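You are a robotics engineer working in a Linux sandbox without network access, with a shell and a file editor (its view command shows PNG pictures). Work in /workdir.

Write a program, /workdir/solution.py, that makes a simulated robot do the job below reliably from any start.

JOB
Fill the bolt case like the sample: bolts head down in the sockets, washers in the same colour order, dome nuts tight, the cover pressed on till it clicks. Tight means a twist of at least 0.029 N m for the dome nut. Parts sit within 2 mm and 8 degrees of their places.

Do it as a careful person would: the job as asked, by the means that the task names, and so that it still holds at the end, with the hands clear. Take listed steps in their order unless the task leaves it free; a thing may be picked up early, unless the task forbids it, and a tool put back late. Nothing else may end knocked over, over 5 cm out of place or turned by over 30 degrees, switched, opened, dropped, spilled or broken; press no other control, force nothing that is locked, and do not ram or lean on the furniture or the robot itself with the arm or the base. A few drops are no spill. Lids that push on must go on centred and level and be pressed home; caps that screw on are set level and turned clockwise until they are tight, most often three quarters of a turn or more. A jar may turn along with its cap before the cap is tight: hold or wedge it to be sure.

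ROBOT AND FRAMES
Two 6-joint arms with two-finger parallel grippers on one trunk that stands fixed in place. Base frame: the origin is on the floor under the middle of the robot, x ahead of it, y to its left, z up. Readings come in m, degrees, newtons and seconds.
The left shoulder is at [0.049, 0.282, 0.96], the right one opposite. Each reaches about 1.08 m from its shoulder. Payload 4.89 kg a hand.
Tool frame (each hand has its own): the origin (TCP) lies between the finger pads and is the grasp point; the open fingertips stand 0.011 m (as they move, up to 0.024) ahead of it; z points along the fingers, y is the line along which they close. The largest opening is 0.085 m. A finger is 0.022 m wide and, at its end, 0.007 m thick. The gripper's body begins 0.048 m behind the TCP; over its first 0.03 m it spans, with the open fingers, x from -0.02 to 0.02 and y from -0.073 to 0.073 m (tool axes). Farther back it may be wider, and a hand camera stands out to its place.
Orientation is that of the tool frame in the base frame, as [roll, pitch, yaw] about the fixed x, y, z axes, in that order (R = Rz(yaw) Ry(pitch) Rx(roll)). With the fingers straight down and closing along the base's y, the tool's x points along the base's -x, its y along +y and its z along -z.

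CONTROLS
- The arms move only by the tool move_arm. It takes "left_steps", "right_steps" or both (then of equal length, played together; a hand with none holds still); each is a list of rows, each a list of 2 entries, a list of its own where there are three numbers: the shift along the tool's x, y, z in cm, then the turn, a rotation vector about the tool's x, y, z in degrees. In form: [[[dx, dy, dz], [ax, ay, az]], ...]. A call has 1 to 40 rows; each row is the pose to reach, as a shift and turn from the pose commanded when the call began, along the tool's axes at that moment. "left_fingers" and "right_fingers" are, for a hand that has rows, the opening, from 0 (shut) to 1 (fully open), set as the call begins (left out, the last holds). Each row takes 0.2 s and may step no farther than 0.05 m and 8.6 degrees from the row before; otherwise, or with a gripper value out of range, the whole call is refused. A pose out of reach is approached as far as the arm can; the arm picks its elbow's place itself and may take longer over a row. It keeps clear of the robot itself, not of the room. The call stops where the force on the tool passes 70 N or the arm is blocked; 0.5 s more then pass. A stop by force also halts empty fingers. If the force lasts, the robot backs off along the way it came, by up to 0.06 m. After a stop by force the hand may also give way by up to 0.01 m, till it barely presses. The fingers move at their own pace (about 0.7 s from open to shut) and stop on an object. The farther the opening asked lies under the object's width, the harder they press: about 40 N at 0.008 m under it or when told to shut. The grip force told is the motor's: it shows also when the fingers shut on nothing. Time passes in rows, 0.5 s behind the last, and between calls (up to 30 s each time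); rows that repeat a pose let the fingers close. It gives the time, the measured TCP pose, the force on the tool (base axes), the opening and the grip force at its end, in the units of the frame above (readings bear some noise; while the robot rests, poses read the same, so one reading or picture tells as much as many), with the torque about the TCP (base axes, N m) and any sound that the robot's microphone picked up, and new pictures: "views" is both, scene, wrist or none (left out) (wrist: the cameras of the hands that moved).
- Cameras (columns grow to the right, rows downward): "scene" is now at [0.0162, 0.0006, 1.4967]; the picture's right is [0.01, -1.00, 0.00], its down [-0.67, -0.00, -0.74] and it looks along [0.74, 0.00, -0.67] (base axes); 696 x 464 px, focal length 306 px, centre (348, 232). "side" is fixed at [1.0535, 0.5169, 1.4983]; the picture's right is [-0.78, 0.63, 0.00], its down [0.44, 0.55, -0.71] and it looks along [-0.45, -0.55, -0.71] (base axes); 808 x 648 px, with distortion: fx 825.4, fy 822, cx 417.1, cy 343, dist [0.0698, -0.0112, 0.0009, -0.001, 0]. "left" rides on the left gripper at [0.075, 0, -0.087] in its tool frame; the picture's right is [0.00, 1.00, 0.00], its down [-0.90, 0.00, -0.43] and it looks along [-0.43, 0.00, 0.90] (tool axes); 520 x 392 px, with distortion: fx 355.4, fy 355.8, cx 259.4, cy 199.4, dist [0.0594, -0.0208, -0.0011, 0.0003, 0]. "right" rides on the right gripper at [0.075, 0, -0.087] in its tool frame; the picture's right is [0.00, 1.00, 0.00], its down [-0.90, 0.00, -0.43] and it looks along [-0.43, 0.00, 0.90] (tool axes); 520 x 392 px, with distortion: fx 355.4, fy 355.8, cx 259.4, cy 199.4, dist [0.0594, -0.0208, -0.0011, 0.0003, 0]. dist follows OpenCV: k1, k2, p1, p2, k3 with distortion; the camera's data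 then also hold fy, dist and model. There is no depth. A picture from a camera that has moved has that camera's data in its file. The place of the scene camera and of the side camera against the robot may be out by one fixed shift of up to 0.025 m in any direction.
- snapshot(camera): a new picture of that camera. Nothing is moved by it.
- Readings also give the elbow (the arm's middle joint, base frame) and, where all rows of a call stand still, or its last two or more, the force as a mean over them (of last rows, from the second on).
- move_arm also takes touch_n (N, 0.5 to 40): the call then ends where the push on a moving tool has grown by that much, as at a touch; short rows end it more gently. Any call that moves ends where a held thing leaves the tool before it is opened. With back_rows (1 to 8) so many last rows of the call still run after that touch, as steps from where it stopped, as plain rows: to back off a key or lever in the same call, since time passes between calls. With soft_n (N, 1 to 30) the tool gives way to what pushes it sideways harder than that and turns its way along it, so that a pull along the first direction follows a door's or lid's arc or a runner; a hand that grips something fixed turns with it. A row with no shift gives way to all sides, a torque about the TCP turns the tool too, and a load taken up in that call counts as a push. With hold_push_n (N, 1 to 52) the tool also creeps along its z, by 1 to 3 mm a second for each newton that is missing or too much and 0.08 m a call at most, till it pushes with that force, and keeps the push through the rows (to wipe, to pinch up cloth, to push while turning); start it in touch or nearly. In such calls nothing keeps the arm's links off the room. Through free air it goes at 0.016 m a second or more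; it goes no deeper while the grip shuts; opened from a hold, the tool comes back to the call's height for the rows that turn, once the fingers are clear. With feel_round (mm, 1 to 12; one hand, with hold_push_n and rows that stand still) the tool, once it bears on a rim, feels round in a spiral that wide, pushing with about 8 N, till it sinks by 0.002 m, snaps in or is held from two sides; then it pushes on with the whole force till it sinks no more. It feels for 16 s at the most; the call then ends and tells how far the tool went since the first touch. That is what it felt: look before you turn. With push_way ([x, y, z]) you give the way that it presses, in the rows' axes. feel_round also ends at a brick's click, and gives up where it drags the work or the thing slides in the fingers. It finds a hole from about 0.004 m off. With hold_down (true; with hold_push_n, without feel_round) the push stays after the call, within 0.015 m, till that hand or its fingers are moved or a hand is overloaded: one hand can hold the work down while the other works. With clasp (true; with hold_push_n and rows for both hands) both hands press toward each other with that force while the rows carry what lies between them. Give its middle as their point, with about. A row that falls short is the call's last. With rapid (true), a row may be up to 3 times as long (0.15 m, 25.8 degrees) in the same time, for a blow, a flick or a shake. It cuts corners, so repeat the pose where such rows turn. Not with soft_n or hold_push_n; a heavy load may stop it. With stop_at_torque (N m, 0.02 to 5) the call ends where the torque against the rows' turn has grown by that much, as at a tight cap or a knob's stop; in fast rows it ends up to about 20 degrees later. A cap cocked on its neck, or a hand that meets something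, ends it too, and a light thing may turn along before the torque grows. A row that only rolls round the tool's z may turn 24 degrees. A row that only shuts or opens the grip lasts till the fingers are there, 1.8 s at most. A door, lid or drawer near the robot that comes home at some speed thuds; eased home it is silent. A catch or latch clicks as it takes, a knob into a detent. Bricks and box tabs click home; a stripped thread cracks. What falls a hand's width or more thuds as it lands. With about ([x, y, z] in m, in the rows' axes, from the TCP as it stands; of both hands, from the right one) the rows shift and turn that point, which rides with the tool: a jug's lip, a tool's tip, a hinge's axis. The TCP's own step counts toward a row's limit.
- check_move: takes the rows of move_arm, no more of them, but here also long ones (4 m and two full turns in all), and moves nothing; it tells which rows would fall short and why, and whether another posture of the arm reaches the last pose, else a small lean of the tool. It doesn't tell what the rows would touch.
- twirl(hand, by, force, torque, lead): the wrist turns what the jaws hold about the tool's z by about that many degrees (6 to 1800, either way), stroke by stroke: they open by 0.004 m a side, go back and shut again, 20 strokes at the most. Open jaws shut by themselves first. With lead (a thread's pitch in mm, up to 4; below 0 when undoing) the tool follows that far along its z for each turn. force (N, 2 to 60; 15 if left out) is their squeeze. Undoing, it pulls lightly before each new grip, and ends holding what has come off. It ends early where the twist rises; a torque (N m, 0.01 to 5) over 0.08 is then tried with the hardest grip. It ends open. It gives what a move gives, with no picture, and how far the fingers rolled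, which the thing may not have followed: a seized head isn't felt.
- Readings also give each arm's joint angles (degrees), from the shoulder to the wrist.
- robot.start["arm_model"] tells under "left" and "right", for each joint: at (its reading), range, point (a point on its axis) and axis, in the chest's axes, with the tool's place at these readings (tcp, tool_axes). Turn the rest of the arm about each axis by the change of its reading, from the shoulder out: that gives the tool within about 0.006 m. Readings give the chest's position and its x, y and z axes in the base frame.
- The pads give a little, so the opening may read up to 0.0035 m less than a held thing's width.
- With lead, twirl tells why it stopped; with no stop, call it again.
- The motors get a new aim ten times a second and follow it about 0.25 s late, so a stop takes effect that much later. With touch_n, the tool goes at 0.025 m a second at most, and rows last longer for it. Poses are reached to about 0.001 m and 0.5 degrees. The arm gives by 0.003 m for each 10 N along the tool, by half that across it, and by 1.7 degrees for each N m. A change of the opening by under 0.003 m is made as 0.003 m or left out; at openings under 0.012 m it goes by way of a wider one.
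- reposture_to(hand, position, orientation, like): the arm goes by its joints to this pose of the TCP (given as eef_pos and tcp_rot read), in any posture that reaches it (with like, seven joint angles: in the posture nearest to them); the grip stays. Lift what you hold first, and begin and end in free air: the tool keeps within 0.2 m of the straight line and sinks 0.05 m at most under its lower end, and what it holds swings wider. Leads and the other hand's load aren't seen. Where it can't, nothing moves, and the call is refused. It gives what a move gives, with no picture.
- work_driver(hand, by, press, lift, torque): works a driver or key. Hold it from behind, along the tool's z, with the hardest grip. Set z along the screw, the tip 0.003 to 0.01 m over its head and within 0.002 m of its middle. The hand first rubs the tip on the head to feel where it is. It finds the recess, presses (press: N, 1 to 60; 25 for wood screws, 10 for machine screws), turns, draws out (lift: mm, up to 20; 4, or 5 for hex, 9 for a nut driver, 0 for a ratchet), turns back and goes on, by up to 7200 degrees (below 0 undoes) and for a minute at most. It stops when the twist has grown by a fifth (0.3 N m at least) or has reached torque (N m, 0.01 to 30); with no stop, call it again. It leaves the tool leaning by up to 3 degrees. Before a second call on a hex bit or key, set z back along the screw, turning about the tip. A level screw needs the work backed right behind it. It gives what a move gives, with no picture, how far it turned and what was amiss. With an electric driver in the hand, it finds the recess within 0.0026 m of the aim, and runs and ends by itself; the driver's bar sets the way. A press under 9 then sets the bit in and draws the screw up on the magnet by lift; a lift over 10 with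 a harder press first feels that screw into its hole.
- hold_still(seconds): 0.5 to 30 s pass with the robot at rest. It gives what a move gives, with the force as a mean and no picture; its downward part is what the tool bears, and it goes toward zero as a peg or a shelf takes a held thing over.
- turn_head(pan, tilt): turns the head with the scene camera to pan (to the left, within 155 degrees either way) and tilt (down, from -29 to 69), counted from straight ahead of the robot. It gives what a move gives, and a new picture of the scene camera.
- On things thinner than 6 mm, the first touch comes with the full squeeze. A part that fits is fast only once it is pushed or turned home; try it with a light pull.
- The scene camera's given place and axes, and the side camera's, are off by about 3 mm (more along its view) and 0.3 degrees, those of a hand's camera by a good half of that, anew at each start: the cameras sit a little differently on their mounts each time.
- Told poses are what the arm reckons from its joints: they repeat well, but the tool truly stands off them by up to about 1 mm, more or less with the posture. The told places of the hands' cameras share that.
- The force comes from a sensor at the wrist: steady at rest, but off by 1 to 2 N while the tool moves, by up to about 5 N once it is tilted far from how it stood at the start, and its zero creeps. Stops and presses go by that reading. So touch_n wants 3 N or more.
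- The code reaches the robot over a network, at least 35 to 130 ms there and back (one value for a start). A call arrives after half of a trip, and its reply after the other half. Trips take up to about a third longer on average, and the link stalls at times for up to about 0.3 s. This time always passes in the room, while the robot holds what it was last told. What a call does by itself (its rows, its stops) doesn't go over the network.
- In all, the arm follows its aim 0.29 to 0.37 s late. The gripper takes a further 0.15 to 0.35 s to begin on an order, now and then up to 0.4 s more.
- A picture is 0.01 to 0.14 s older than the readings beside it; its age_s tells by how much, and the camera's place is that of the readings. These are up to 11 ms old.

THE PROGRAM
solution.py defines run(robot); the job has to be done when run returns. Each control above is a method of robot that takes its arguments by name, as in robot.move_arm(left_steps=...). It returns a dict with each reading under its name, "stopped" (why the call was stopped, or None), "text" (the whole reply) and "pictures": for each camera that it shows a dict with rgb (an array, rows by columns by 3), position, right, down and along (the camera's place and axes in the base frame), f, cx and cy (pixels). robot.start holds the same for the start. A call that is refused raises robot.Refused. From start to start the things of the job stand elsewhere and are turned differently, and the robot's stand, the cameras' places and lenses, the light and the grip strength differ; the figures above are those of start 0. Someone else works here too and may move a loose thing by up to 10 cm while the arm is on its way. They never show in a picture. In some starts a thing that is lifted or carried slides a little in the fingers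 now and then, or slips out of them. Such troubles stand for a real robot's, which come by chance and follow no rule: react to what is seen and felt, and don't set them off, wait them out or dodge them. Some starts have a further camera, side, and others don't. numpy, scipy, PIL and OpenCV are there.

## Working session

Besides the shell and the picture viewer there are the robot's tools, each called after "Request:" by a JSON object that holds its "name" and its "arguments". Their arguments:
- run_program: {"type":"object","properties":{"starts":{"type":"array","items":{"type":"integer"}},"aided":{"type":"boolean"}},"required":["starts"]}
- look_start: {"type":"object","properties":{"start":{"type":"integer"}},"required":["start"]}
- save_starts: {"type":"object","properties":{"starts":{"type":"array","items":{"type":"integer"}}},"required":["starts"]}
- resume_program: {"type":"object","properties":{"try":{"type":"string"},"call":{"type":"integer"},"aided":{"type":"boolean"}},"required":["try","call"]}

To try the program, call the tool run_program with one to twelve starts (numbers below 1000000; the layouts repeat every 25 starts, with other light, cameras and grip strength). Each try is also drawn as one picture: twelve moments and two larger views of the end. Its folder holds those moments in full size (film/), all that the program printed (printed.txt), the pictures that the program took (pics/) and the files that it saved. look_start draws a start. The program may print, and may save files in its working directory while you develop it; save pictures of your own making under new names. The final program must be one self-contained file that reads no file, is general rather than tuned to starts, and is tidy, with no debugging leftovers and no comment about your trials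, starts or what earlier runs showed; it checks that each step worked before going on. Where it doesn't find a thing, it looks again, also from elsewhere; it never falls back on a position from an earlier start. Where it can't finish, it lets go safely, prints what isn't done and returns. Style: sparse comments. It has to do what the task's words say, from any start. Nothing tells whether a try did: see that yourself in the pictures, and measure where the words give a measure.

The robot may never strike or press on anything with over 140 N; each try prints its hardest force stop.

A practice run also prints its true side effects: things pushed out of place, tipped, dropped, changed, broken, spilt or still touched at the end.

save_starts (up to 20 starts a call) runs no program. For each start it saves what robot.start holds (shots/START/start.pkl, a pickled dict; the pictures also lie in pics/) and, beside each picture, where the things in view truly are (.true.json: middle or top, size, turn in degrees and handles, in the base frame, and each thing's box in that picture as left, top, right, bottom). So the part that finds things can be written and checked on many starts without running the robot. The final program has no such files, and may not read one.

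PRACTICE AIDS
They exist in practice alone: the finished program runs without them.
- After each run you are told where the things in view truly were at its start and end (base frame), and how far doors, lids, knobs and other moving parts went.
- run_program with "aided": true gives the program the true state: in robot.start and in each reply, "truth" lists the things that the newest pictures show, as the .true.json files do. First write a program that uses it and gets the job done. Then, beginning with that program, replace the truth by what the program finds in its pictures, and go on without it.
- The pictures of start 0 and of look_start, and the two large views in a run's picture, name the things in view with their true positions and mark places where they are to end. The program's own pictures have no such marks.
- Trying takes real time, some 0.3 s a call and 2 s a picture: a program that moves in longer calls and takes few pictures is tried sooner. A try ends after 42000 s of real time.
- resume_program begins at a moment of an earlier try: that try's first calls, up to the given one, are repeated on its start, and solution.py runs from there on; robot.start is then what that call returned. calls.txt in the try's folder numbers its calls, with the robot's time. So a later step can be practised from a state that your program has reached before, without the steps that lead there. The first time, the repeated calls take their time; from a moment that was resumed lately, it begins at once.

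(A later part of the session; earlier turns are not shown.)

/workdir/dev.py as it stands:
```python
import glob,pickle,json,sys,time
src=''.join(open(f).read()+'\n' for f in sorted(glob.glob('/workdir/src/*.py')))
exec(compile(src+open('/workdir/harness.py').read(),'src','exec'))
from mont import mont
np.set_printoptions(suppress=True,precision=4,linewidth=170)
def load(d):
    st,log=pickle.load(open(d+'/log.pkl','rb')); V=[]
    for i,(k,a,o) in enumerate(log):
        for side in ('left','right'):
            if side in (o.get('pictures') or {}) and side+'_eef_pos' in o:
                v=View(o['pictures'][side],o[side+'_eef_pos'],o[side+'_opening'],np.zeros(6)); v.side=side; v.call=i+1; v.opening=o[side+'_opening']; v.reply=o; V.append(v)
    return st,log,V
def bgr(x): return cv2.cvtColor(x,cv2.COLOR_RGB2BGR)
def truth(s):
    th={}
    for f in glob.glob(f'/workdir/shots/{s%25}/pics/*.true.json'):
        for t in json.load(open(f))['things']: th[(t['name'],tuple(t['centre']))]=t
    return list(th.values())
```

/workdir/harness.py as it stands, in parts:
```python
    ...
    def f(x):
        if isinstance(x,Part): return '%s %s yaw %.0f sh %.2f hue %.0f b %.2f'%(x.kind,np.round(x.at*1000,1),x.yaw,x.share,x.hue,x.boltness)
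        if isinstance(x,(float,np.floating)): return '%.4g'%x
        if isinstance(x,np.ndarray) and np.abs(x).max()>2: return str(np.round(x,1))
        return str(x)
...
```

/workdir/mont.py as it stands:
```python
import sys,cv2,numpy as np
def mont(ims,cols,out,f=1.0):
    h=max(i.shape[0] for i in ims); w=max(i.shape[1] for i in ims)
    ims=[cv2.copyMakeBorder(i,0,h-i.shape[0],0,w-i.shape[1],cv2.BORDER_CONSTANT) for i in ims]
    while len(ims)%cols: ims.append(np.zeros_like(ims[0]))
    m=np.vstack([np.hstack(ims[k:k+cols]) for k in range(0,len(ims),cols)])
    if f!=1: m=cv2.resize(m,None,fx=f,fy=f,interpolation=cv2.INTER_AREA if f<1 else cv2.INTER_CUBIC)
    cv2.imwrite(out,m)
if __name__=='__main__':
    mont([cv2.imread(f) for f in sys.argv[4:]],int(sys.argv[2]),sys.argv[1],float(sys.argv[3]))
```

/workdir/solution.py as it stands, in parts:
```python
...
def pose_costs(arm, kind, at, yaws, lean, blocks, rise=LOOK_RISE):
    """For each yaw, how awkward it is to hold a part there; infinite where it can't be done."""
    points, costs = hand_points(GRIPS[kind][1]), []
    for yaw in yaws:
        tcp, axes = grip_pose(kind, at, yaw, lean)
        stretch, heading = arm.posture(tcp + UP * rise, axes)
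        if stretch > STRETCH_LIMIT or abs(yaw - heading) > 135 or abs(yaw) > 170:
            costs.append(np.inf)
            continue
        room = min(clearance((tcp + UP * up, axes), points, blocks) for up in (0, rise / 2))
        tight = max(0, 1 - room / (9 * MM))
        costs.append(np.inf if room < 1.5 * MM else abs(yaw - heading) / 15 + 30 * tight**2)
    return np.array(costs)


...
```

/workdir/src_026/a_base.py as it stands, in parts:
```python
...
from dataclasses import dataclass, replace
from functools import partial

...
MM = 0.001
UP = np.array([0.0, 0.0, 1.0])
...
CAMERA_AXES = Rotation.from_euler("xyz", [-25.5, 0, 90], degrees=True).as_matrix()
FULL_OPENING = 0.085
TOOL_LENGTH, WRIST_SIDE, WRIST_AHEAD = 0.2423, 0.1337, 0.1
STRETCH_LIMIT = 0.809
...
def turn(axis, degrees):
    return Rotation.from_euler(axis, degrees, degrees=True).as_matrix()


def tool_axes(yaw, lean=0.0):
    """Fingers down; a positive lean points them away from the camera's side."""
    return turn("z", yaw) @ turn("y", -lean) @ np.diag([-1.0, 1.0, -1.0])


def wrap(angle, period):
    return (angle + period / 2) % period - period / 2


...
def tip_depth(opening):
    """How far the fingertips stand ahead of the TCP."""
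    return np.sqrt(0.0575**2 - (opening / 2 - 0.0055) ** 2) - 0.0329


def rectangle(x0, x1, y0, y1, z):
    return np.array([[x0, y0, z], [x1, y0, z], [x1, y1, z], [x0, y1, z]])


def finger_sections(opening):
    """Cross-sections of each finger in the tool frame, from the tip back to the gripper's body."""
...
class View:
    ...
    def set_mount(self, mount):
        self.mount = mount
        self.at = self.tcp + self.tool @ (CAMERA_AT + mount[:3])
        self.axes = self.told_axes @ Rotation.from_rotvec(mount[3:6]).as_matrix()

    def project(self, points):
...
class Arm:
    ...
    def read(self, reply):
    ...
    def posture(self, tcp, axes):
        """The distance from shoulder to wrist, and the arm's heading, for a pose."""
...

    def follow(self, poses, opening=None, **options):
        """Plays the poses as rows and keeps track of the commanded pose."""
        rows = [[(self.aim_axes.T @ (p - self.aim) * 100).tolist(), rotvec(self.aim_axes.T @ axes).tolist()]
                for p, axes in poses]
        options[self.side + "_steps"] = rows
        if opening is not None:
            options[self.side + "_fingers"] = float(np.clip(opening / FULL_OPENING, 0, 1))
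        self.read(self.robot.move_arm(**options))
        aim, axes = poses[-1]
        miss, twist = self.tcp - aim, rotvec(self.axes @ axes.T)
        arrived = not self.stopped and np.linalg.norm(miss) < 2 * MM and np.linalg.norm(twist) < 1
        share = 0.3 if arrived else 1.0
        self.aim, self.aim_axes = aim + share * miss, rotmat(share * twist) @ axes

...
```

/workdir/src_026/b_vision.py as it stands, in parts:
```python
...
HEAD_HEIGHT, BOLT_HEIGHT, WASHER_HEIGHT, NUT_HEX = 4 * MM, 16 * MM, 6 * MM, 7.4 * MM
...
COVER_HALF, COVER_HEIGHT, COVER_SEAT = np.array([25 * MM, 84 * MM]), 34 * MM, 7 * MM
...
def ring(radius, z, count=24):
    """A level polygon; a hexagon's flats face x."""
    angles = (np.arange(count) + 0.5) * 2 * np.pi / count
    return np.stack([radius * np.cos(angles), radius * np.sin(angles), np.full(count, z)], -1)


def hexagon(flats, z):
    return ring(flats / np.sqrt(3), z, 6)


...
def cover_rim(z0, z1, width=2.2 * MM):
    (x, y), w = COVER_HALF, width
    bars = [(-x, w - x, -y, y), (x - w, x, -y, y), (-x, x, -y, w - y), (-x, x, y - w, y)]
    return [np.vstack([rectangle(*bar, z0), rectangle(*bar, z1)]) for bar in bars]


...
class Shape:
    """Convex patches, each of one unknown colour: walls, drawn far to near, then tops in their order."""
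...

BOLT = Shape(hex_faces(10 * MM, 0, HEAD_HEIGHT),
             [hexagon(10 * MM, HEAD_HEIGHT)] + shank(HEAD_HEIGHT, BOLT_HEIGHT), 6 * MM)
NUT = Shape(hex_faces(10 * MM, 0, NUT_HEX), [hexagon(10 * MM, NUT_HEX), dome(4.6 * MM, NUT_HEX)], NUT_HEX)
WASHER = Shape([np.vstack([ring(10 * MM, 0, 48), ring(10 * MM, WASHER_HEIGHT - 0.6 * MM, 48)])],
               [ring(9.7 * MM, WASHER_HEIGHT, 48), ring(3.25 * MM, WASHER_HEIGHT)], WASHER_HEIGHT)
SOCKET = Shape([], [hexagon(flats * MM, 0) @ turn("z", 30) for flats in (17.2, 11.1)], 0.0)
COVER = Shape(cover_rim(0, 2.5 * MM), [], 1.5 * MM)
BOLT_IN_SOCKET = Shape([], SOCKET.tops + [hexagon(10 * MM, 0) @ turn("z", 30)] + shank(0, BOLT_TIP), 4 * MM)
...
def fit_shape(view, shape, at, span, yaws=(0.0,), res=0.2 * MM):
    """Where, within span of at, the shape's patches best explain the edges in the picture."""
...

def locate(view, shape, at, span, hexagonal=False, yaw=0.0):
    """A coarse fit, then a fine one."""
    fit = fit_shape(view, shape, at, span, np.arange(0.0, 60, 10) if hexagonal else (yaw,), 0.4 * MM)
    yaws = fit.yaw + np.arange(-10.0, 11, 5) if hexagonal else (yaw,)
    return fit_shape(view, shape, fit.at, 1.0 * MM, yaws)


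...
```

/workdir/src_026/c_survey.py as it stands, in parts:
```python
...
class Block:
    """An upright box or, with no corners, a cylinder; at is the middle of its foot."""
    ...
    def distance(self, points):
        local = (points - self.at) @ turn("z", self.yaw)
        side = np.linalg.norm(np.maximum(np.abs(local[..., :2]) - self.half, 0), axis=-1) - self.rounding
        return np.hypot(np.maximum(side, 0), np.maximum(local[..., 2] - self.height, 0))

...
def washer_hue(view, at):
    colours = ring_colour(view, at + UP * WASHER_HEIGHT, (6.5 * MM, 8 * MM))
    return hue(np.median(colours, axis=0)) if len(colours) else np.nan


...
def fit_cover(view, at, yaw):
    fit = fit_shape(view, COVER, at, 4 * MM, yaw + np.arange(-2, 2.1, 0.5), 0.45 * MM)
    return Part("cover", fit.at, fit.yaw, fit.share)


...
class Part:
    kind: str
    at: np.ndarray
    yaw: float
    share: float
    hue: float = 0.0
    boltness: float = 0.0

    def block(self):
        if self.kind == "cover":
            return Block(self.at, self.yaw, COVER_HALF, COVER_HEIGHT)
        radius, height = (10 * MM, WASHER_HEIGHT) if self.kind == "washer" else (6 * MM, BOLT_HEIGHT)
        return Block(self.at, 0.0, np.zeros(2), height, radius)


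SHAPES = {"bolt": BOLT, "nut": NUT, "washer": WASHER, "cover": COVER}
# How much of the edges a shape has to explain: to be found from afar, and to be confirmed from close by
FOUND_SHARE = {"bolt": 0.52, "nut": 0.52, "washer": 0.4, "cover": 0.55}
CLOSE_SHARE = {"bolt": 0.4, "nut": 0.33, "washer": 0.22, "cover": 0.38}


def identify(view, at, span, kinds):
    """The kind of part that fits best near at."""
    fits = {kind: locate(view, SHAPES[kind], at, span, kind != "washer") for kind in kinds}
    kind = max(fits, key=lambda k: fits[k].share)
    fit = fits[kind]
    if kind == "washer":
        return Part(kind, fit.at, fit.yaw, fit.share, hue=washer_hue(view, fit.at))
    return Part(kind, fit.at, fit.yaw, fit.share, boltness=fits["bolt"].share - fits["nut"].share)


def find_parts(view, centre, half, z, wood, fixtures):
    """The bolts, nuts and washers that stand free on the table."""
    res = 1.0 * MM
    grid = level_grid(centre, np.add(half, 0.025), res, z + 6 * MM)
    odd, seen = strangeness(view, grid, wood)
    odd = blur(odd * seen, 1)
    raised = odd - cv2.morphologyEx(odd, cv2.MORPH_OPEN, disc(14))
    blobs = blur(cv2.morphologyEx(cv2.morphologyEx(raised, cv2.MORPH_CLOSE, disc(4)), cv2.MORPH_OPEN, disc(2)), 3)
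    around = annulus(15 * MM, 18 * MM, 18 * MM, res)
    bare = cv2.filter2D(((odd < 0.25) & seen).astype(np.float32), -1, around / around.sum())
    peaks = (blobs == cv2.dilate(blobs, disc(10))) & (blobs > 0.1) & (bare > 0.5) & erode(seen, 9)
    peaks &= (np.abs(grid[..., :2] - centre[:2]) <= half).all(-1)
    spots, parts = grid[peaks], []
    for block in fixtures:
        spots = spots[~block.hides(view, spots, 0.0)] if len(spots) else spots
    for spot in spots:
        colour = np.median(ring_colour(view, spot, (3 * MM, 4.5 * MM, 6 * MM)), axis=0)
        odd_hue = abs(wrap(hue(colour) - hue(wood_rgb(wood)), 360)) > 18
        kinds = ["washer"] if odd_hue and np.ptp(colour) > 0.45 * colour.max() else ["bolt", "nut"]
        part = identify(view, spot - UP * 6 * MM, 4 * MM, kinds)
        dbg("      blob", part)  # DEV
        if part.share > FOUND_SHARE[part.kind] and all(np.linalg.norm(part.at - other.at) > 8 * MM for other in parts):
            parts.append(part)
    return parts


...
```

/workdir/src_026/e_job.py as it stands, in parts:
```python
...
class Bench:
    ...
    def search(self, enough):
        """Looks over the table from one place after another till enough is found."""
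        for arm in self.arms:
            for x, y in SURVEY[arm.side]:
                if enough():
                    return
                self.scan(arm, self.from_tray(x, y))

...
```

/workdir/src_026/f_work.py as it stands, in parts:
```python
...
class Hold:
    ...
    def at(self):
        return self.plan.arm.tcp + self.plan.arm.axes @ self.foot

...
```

```bash
cd /workdir && cat > src/d_plan.py <<'E'


@dataclass(frozen=True)
class Grip:
    """How a part is taken; heights are those of the fingertips' edge over its foot."""
    width: float
    wide: float
    lowest: float
    highest: float
    period: float


GRIPS = {"bolt": Grip(6 * MM, 20 * MM, 5.5 * MM, 11 * MM, 15),
         "washer": Grip(20 * MM, 30 * MM, 1.2 * MM, 3.6 * MM, 15),
         "nut": Grip(10 * MM, 20 * MM, 1.5 * MM, 4.8 * MM, 60),
         "cover": Grip(50 * MM, 66 * MM, 16 * MM, 22 * MM, 180),
         "lying bolt": Grip(11.5 * MM, 26 * MM, 1.5 * MM, 3.9 * MM, 90),
         "lying nut": Grip(11.5 * MM, 22 * MM, 1.5 * MM, 3.9 * MM, 90)}
LOOK_RISE = 40 * MM
LEANS = (0, 5, 10, 15, 20)
STROKE = 120


@dataclass(frozen=True)
class Way:
    """How the hand leans, and how far from the pads' middle the part sits."""
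    lean: float
    aside: float

    def edge_height(self, grip):
        sine = np.sin(np.radians(self.lean))
        return grip.lowest + PAD_HALF * abs(sine) - self.aside * sine

    def pose(self, grip, at, yaw):
        axes = tool_axes(yaw, self.lean)
        return at + UP * self.edge_height(grip) - axes @ [self.aside, 0, tip_depth(grip.width)], axes


def ways_to_hold(form, awkward):
    """The usual ways; with awkward, also those that only serve to get a part out of a corner."""
    if form == "cover":
        return [Way(lean, 0.0) for lean in LEANS + (25, 30) * awkward]
    ways = [Way(lean, min(lean * 0.4, 5) * MM) for lean in LEANS]
    if awkward:
        ways += [Way(lean, aside * MM) for lean in (0, 10, -10, 20, -20, 27, 35, -30, -40) for aside in (0, 7.5, -7.5)]
    return [way for way in ways if way.edge_height(GRIPS[form]) <= GRIPS[form].highest]


@cache
def hand_points(opening):
    """Points on the outside of the fingers, the gripper's body, its camera and the wrist, in the tool frame."""
    lumps = [pair for sections in finger_sections(opening) for pair in itertools.pairwise(sections)]
    lumps.append([rectangle(0.045, 0.1, -0.03, 0.03, z) for z in (-0.068, -0.12)])
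    lumps.append([rectangle(-0.038, 0.038, -0.038, 0.038, z) for z in (-0.062, -0.1)])
    lumps.append([rectangle(-0.05, 0.05, -0.05, 0.05, z) for z in (-0.14, -0.3)])
    points = []
    for low, high in lumps:
        for corners in np.linspace(low, high, 4):
            points += [np.linspace(corners[k - 1], corners[k], 4, endpoint=False) for k in range(4)]
    return np.vstack(points)


def pose_costs(arm, grip, way, at, yaws, blocks, rise=LOOK_RISE):
    """For each yaw, how awkward it is to hold a part there; infinite where it can't be done."""
    near = [block for block in blocks if block.distance(at) < 0.08 + 0.3 * abs(np.sin(np.radians(way.lean)))]
    costs = []
    for yaw in yaws:
        tcp, axes = way.pose(grip, at, yaw)
        stretch, heading = arm.posture(tcp + UP * rise, axes)
        roll = abs(yaw - heading)
        if stretch > STRETCH_LIMIT or roll > 160 or abs(yaw) > 172:
            costs.append(np.inf)
            continue
        points = tcp + hand_points(grip.wide) @ axes.T + UP * np.array([0, rise / 2])[:, None, None]
        room = min([block.distance(points).min() for block in near], default=1.0)
        tight = max(0, 1 - room / (9 * MM))
        costs.append(np.inf if room < 1.5 * MM else roll / 15 + max(roll - 135, 0) + 30 * tight**2)
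    return np.array(costs)


@dataclass
class Plan:
    cost: float
    arm: Arm = None
    way: Way = None
    pick_yaw: float = 0.0
    place_yaw: float = 0.0

    def __bool__(self):
        return bool(np.isfinite(self.cost))


def plan_carry(arms, part, goal, goal_yaw, blocks, awkward=False, screw=False):
    """The best way to take a part and set it down at the goal, turned to goal_yaw if given."""
    grip = GRIPS[part.form]
    picks = wrap(part.yaw + 90, grip.period) + np.arange(-180, 181, grip.period)
    places = np.arange(-180.0, 181, 15) + (0 if goal_yaw is None else wrap(goal_yaw, 15))
    apart = places[None, :] - picks[:, None]
    pairing = np.abs(apart) / 60
    if goal_yaw is not None:
        pairing[np.abs(wrap(part.yaw + apart - goal_yaw, SYMMETRY[part.form])) > 1] = np.inf
    if part.lying:
        pairing += 10 * (np.abs(wrap(picks - part.yaw, 180)) > 45)[:, None]
    best = Plan(np.inf)
    for way, arm in itertools.product(ways_to_hold(part.form, awkward), arms):
        effort = abs(way.lean) + (5 if abs(way.aside) > 5 * MM else 0)
        if effort >= best.cost:
            continue
        costs = pose_costs(arm, grip, way, part.at, picks, blocks)[:, None] + pairing + effort
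        if costs.min() >= best.cost:
            continue
        costs = costs + pose_costs(arm, grip, way, goal, places, blocks)
        if screw:
            strokes, span = pose_costs(arm, grip, way, goal, places, blocks, 4 * MM), STROKE // 15
            costs = costs + [strokes[j - span:j + 1].max() if j >= span else np.inf for j in range(len(places))]
        i, j = np.unravel_index(costs.argmin(), costs.shape)
        if costs[i, j] < best.cost:
            best = Plan(costs[i, j], arm, way, picks[i], places[j])
    return best


# By kind: the way a lying part is taken, and the lean at which it then stands nearly upright
STANDING_UP = {"bolt": (Way(-55, 1.2 * MM), Way(25, 0.0)), "nut": (Way(-55, -11.9 * MM), Way(15, 0.0))}


def plan_standing_up(arms, part, blocks):
    yaw = wrap(part.yaw, 360)
    plans = [Plan(sum(pose_costs(arm, GRIPS[part.form], way, part.at, [yaw], blocks)[0]
                      for way in STANDING_UP[part.kind]), arm, STANDING_UP[part.kind][0], yaw, yaw) for arm in arms]
    best = min(plans, key=lambda plan: plan.cost)
    return best if best.cost < 20 else Plan(np.inf)
E
python - <<'E'
import re
p='/workdir/src/a_base.py'; s=open(p).read()
s=s.replace("from functools import partial","from functools import cache, partial")
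s=s.replace("FULL_OPENING = 0.085\n","FULL_OPENING, PAD_HALF = 0.085, 11 * MM\n")
s=s.replace('''    def follow(self, poses, opening=None, **options):
        """Plays the poses as rows and keeps track of the commanded pose."""''','''    def follow(self, poses, opening=None, loaded=False, **options):
        """Plays the poses as rows and keeps track of the commanded pose; a loaded arm stands off it."""''')
s=s.replace("        share = 0.3 if arrived else 1.0\n","        share = 0.0 if loaded and not self.stopped else 0.3 if arrived else 1.0\n")
open(p,'w').write(s)

p='/workdir/src/b_vision.py'; s=open(p).read()
s=s.replace("COVER = Shape(cover_rim(0, 2.5 * MM), [], 1.5 * MM)","COVER = Shape(cover_rim(0, 3 * MM), cover_rim(3 * MM, 3 * MM), 1.5 * MM)")
s=s.replace('''BOLT = Shape(hex_faces''','''def laid_down(shape, foot, tilt, middle, height):
    """A hexagonal part on its side, its top toward x; its axis is middle from its foot and this high at the origin."""
    patches = shape.walls + shape.tops + [hexagon(10 * MM, 0)] + foot
    return Shape([(patch - UP * middle) @ turn("y", tilt).T + UP * height for patch in patches], [], 5 * MM)


BOLT = Shape(hex_faces''')
s=s.replace('''WASHER = Shape(''','''LYING_BOLT = laid_down(BOLT, [], 100, 5 * MM, 4.75 * MM)
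LYING_NUT = laid_down(NUT, [ring(3 * MM, -0.1 * MM)], 90, 3.7 * MM, 5 * MM)
WASHER = Shape(''')
s=s.replace('''def locate(view, shape, at, span, hexagonal=False, yaw=0.0):
    """A coarse fit, then a fine one."""
    fit = fit_shape(view, shape, at, span, np.arange(0.0, 60, 10) if hexagonal else (yaw,), 0.4 * MM)
    yaws = fit.yaw + np.arange(-10.0, 11, 5) if hexagonal else (yaw,)
    return fit_shape(view, shape, fit.at, 1.0 * MM, yaws)''','''def locate(view, shape, at, span, symmetry=0, yaw=0.0):
    """A coarse fit, then a fine one; with the angle after which the shape repeats, its yaw is sought too."""
    yaws = np.arange(0.0, symmetry, 10 if symmetry <= 60 else 15) if symmetry else (yaw,)
    fit = fit_shape(view, shape, at, span, yaws, 0.4 * MM)
    return fit_shape(view, shape, fit.at, 1.0 * MM, fit.yaw + np.arange(-10.0, 11, 5) if symmetry else yaws)''')
open(p,'w').write(s)

p='/workdir/src/c_survey.py'; s=open(p).read()
s=s.replace("fit = fit_shape(view, COVER, at, 4 * MM,","fit = fit_shape(view, COVER, at, 6 * MM,")
old=s[s.index("    boltness: float = 0.0\n"):s.index("def find_parts")]
new='''    boltness: float = 0.0
    lying: bool = False

    @property
    def form(self):
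        return "lying " + self.kind if self.lying else self.kind

    def block(self):
        if self.kind == "cover":
            return Block(self.at, self.yaw, COVER_HALF, COVER_HEIGHT)
        if self.lying:
            return Block(self.at + turn("z", self.yaw)[:, 0] * 3 * MM, self.yaw, np.array([8, 6]) * MM, 11 * MM)
        radius, height = (10 * MM, WASHER_HEIGHT) if self.kind == "washer" else (6 * MM, BOLT_HEIGHT)
        return Block(self.at, 0.0, np.zeros(2), height, radius)


SHAPES = {"bolt": BOLT, "nut": NUT, "washer": WASHER, "lying bolt": LYING_BOLT, "lying nut": LYING_NUT}
SYMMETRY = {"bolt": 60, "nut": 60, "washer": 0, "cover": 180, "lying bolt": 360, "lying nut": 360}
# How much of the edges a shape has to explain: to be found from afar, and to be confirmed from close by
FOUND_SHARE = {"bolt": 0.52, "nut": 0.52, "washer": 0.4, "cover": 0.55}
CLOSE_SHARE = {"bolt": 0.4, "nut": 0.33, "washer": 0.22, "cover": 0.38}


def identify_washer(view, at, span):
    fit = locate(view, WASHER, at, span)
    return Part("washer", fit.at, 0.0, fit.share, hue=washer_hue(view, fit.at))


def identify_hex(view, at, span, may_lie):
    """The bolt or nut, standing or lying, that fits best near at."""
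    parts = []
    for kind, lying in itertools.product(("bolt", "nut"), {False, may_lie}):
        part = Part(kind, at, 0.0, 0.0, lying=lying)
        fit = locate(view, SHAPES[part.form], at, span + 3 * MM * lying, SYMMETRY[part.form])
        parts.append(replace(part, at=fit.at, yaw=fit.yaw, share=fit.share - 0.03 * lying))
    bolt, nut = (max((part for part in parts if part.kind == kind), key=lambda part: part.share)
                 for kind in ("bolt", "nut"))
    return replace(bolt if bolt.share > nut.share else nut, boltness=bolt.share - nut.share)


'''
s=s.replace(old,new)
s=s.replace('''def find_parts(view, centre, half, z, wood, fixtures):
    """The bolts, nuts and washers that stand free on the table."""''','''def find_parts(view, centre, half, z, wood, fixtures, may_lie):
    """The bolts, nuts and washers that are free on the table."""''')
s=s.replace('''        kinds = ["washer"] if odd_hue and np.ptp(colour) > 0.45 * colour.max() else ["bolt", "nut"]
        part = identify(view, spot - UP * 6 * MM, 4 * MM, kinds)
''','''        if odd_hue and np.ptp(colour) > 0.45 * colour.max():
            part = identify_washer(view, spot - UP * 6 * MM, 4 * MM)
        else:
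            part = identify_hex(view, spot - UP * 6 * MM, 4 * MM, may_lie)
''')
open(p,'w').write(s)
E
cat > t10.py <<'E'
"""lying vs upright shares on the close looks of earlier runs"""
from dev import *
import re
def mounts(d):
    M={}
    for l in open(d+'/debug.txt'):
        m=re.search(r'(left|right) table (\S+) mount \[(.*)\]',l)
        if m: M[m[1]]=(float(m[2]),np.array(m[3].split(),float)/1000)
    return M
if __name__=='__main__':
  for d in sys.argv[1:]:
    st,log,V=load(d); M=mounts(d); out=[]
    for l in open(d+'/debug.txt'):
        m=re.match(r'\[(\d+)\]   look (bolt|nut) \[(.*)\]',l)
        if not m: continue
        v=[v for v in V if v.call==int(m[1])][0]; v.set_mount(M[v.side][1]); at=np.array(m[3].split(),float)/1000
        sh={f:locate(v,SHAPES[f],at,(8 if 'lying' in f else 5)*MM,SYMMETRY[f]).share for f in ('bolt','nut','lying bolt','lying nut')}
        out.append('%s %.2f/%.2f'%(m[2][0],max(sh['bolt'],sh['nut']),max(sh['lying bolt'],sh['lying nut'])))
    print(d,' '.join(out))
E
time python t10.py runs/026_start{2,6,7,8,20,21}
```

```text
runs/026_start2 b 0.76/0.42 b 0.72/0.38 b 0.74/0.41 b 0.71/0.42 n 0.54/0.35 n 0.55/0.37 n 0.52/0.44 n 0.46/0.40
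runs/026_start6 b 0.80/0.42 b 0.79/0.40 b 0.77/0.43 b 0.77/0.38 n 0.66/0.44 n 0.56/0.40 n 0.51/0.31 n 0.54/0.39
runs/026_start7 b 0.82/0.44 b 0.73/0.39 b 0.78/0.37 b 0.71/0.35 n 0.59/0.39 n 0.66/0.43 n 0.60/0.39 n 0.63/0.39
runs/026_start8 b 0.73/0.44 b 0.73/0.38 b 0.75/0.41 b 0.68/0.40 n 0.60/0.44 n 0.59/0.42 n 0.53/0.44 n 0.50/0.34
runs/026_start20 b 0.76/0.38 b 0.73/0.36 b 0.77/0.38 b 0.76/0.37 n 0.58/0.43 n 0.58/0.38 n 0.64/0.47 n 0.63/0.45 n 0.61/0.42
runs/026_start21 b 0.77/0.37 b 0.69/0.34 b 0.71/0.38 b 0.70/0.56 n 0.49/0.38 n 0.54/0.34 n 0.58/0.39 n 0.58/0.37
real	0m50.389s
user	1m39.496s
sys	0m0.419s
```

```bash
cd /workdir && cat > t11.py <<'E'
from t10 import *
d='runs/026_start20'; st,log,V=load(d); M=mounts(d); n=0
for v in V:
    if v.call<240: continue
    v.set_mount(M[v.side][1]); at=np.array([.849,.03,M[v.side][0]])
    uv=v.project(at); dist=np.linalg.norm(v.at-at)
    if not(30<uv[0]<490 and 30<uv[1]<360): continue
    n+=1
    if n>8 and n%3: continue
    F={f:locate(v,SHAPES[f],at,(8 if 'lying' in f else 5)*MM,SYMMETRY[f]) for f in ('bolt','nut','lying bolt','lying nut')}
    print(v.call,v.side,'%.2f'%dist,' '.join('%.2f'%f.share for f in F.values()),F['lying nut'].at*1000,'%.0f'%F['lying nut'].yaw)
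E
python t11.py
```

```text
240 left 0.20 0.33 0.52 0.37 0.48 [846.8874  33.317  799.1   ] 327
241 left 0.29 0.59 0.57 0.46 0.84 [849.9429  32.2202 799.1   ] 231
246 left 0.16 0.31 0.36 0.34 0.63 [850.2353  32.2177 799.1   ] 230
283 left 0.13 0.22 0.24 0.28 0.73 [849.9184  32.0762 799.1   ] 230
289 left 0.14 0.23 0.31 0.38 0.69 [849.9255  31.8813 799.1   ] 229
295 left 0.13 0.24 0.23 0.28 0.74 [849.9348  31.9302 799.1   ] 230
301 left 0.14 0.24 0.31 0.36 0.74 [850.0488  31.8989 799.1   ] 230
307 left 0.14 0.23 0.33 0.38 0.71 [849.8094  31.9704 799.1   ] 229
313 left 0.14 0.22 0.35 0.38 0.73 [849.8371  31.9582 799.1   ] 230
331 left 0.15 0.21 0.33 0.41 0.72 [849.7674  32.0513 799.1   ] 230
397 left 0.16 0.23 0.32 0.24 0.76 [849.9449  32.0663 799.1   ] 230
415 left 0.18 0.21 0.36 0.40 0.67 [849.7087  32.4216 799.1   ] 229
433 left 0.18 0.23 0.28 0.34 0.59 [849.692   32.8163 799.1   ] 228
452 right 0.35 0.60 0.66 0.54 0.66 [850.6624  32.3809 799.8   ] 40
455 right 0.33 0.57 0.64 0.54 0.78 [849.8794  33.1438 799.8   ] 228
458 right 0.34 0.56 0.68 0.58 0.66 [850.9047  32.9506 799.8   ] 40
461 right 0.33 0.56 0.63 0.58 0.78 [849.9738  33.1974 799.8   ] 226
464 right 0.35 0.59 0.69 0.53 0.66 [850.6348  32.6866 799.8   ] 42
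```

```bash
cd /workdir && python - <<'E'
from dev import *
ims=[]
for s in (0,15):
    st=pickle.load(open(f'shots/{s}/start.pkl','rb')); p=st['pictures']['scene']; im=bgr(np.asarray(p['rgb'])).copy(); im=cv2.resize(im,None,fx=2,fy=2,interpolation=cv2.INTER_CUBIC)
    T=[t for t in truth(s) if 'tray' in t['name']][0]['centre']
    def pr(q):
        d=np.array(q)-p['position']; z=d@p['along']; return tuple((2*np.array([p['cx']+p['f']*(d@p['right'])/z,p['cy']+p['f']*(d@p['down'])/z])).astype(int).tolist())
    for y in (-0.25,-0.37): cv2.line(im,pr([T[0]-.2,T[1]+y,.8]),pr([T[0]+.3,T[1]+y,.8]),(0,255,0),1)
    for y in (-0.37,-0.5,-0.6): cv2.line(im,pr([T[0]-.2,T[1]+y,0]),pr([T[0]+.5,T[1]+y,0]),(0,0,255),1)
    for x in (-0.15,0.17): cv2.line(im,pr([T[0]+x,T[1]-.3,.8]),pr([T[0]+x,T[1]+.45,.8]),(255,255,0),1)
    ims.append(im[100:900,500:1350])
cv2.imwrite('v/a.png',np.hstack(ims))
E
```

```text
(no output)
```

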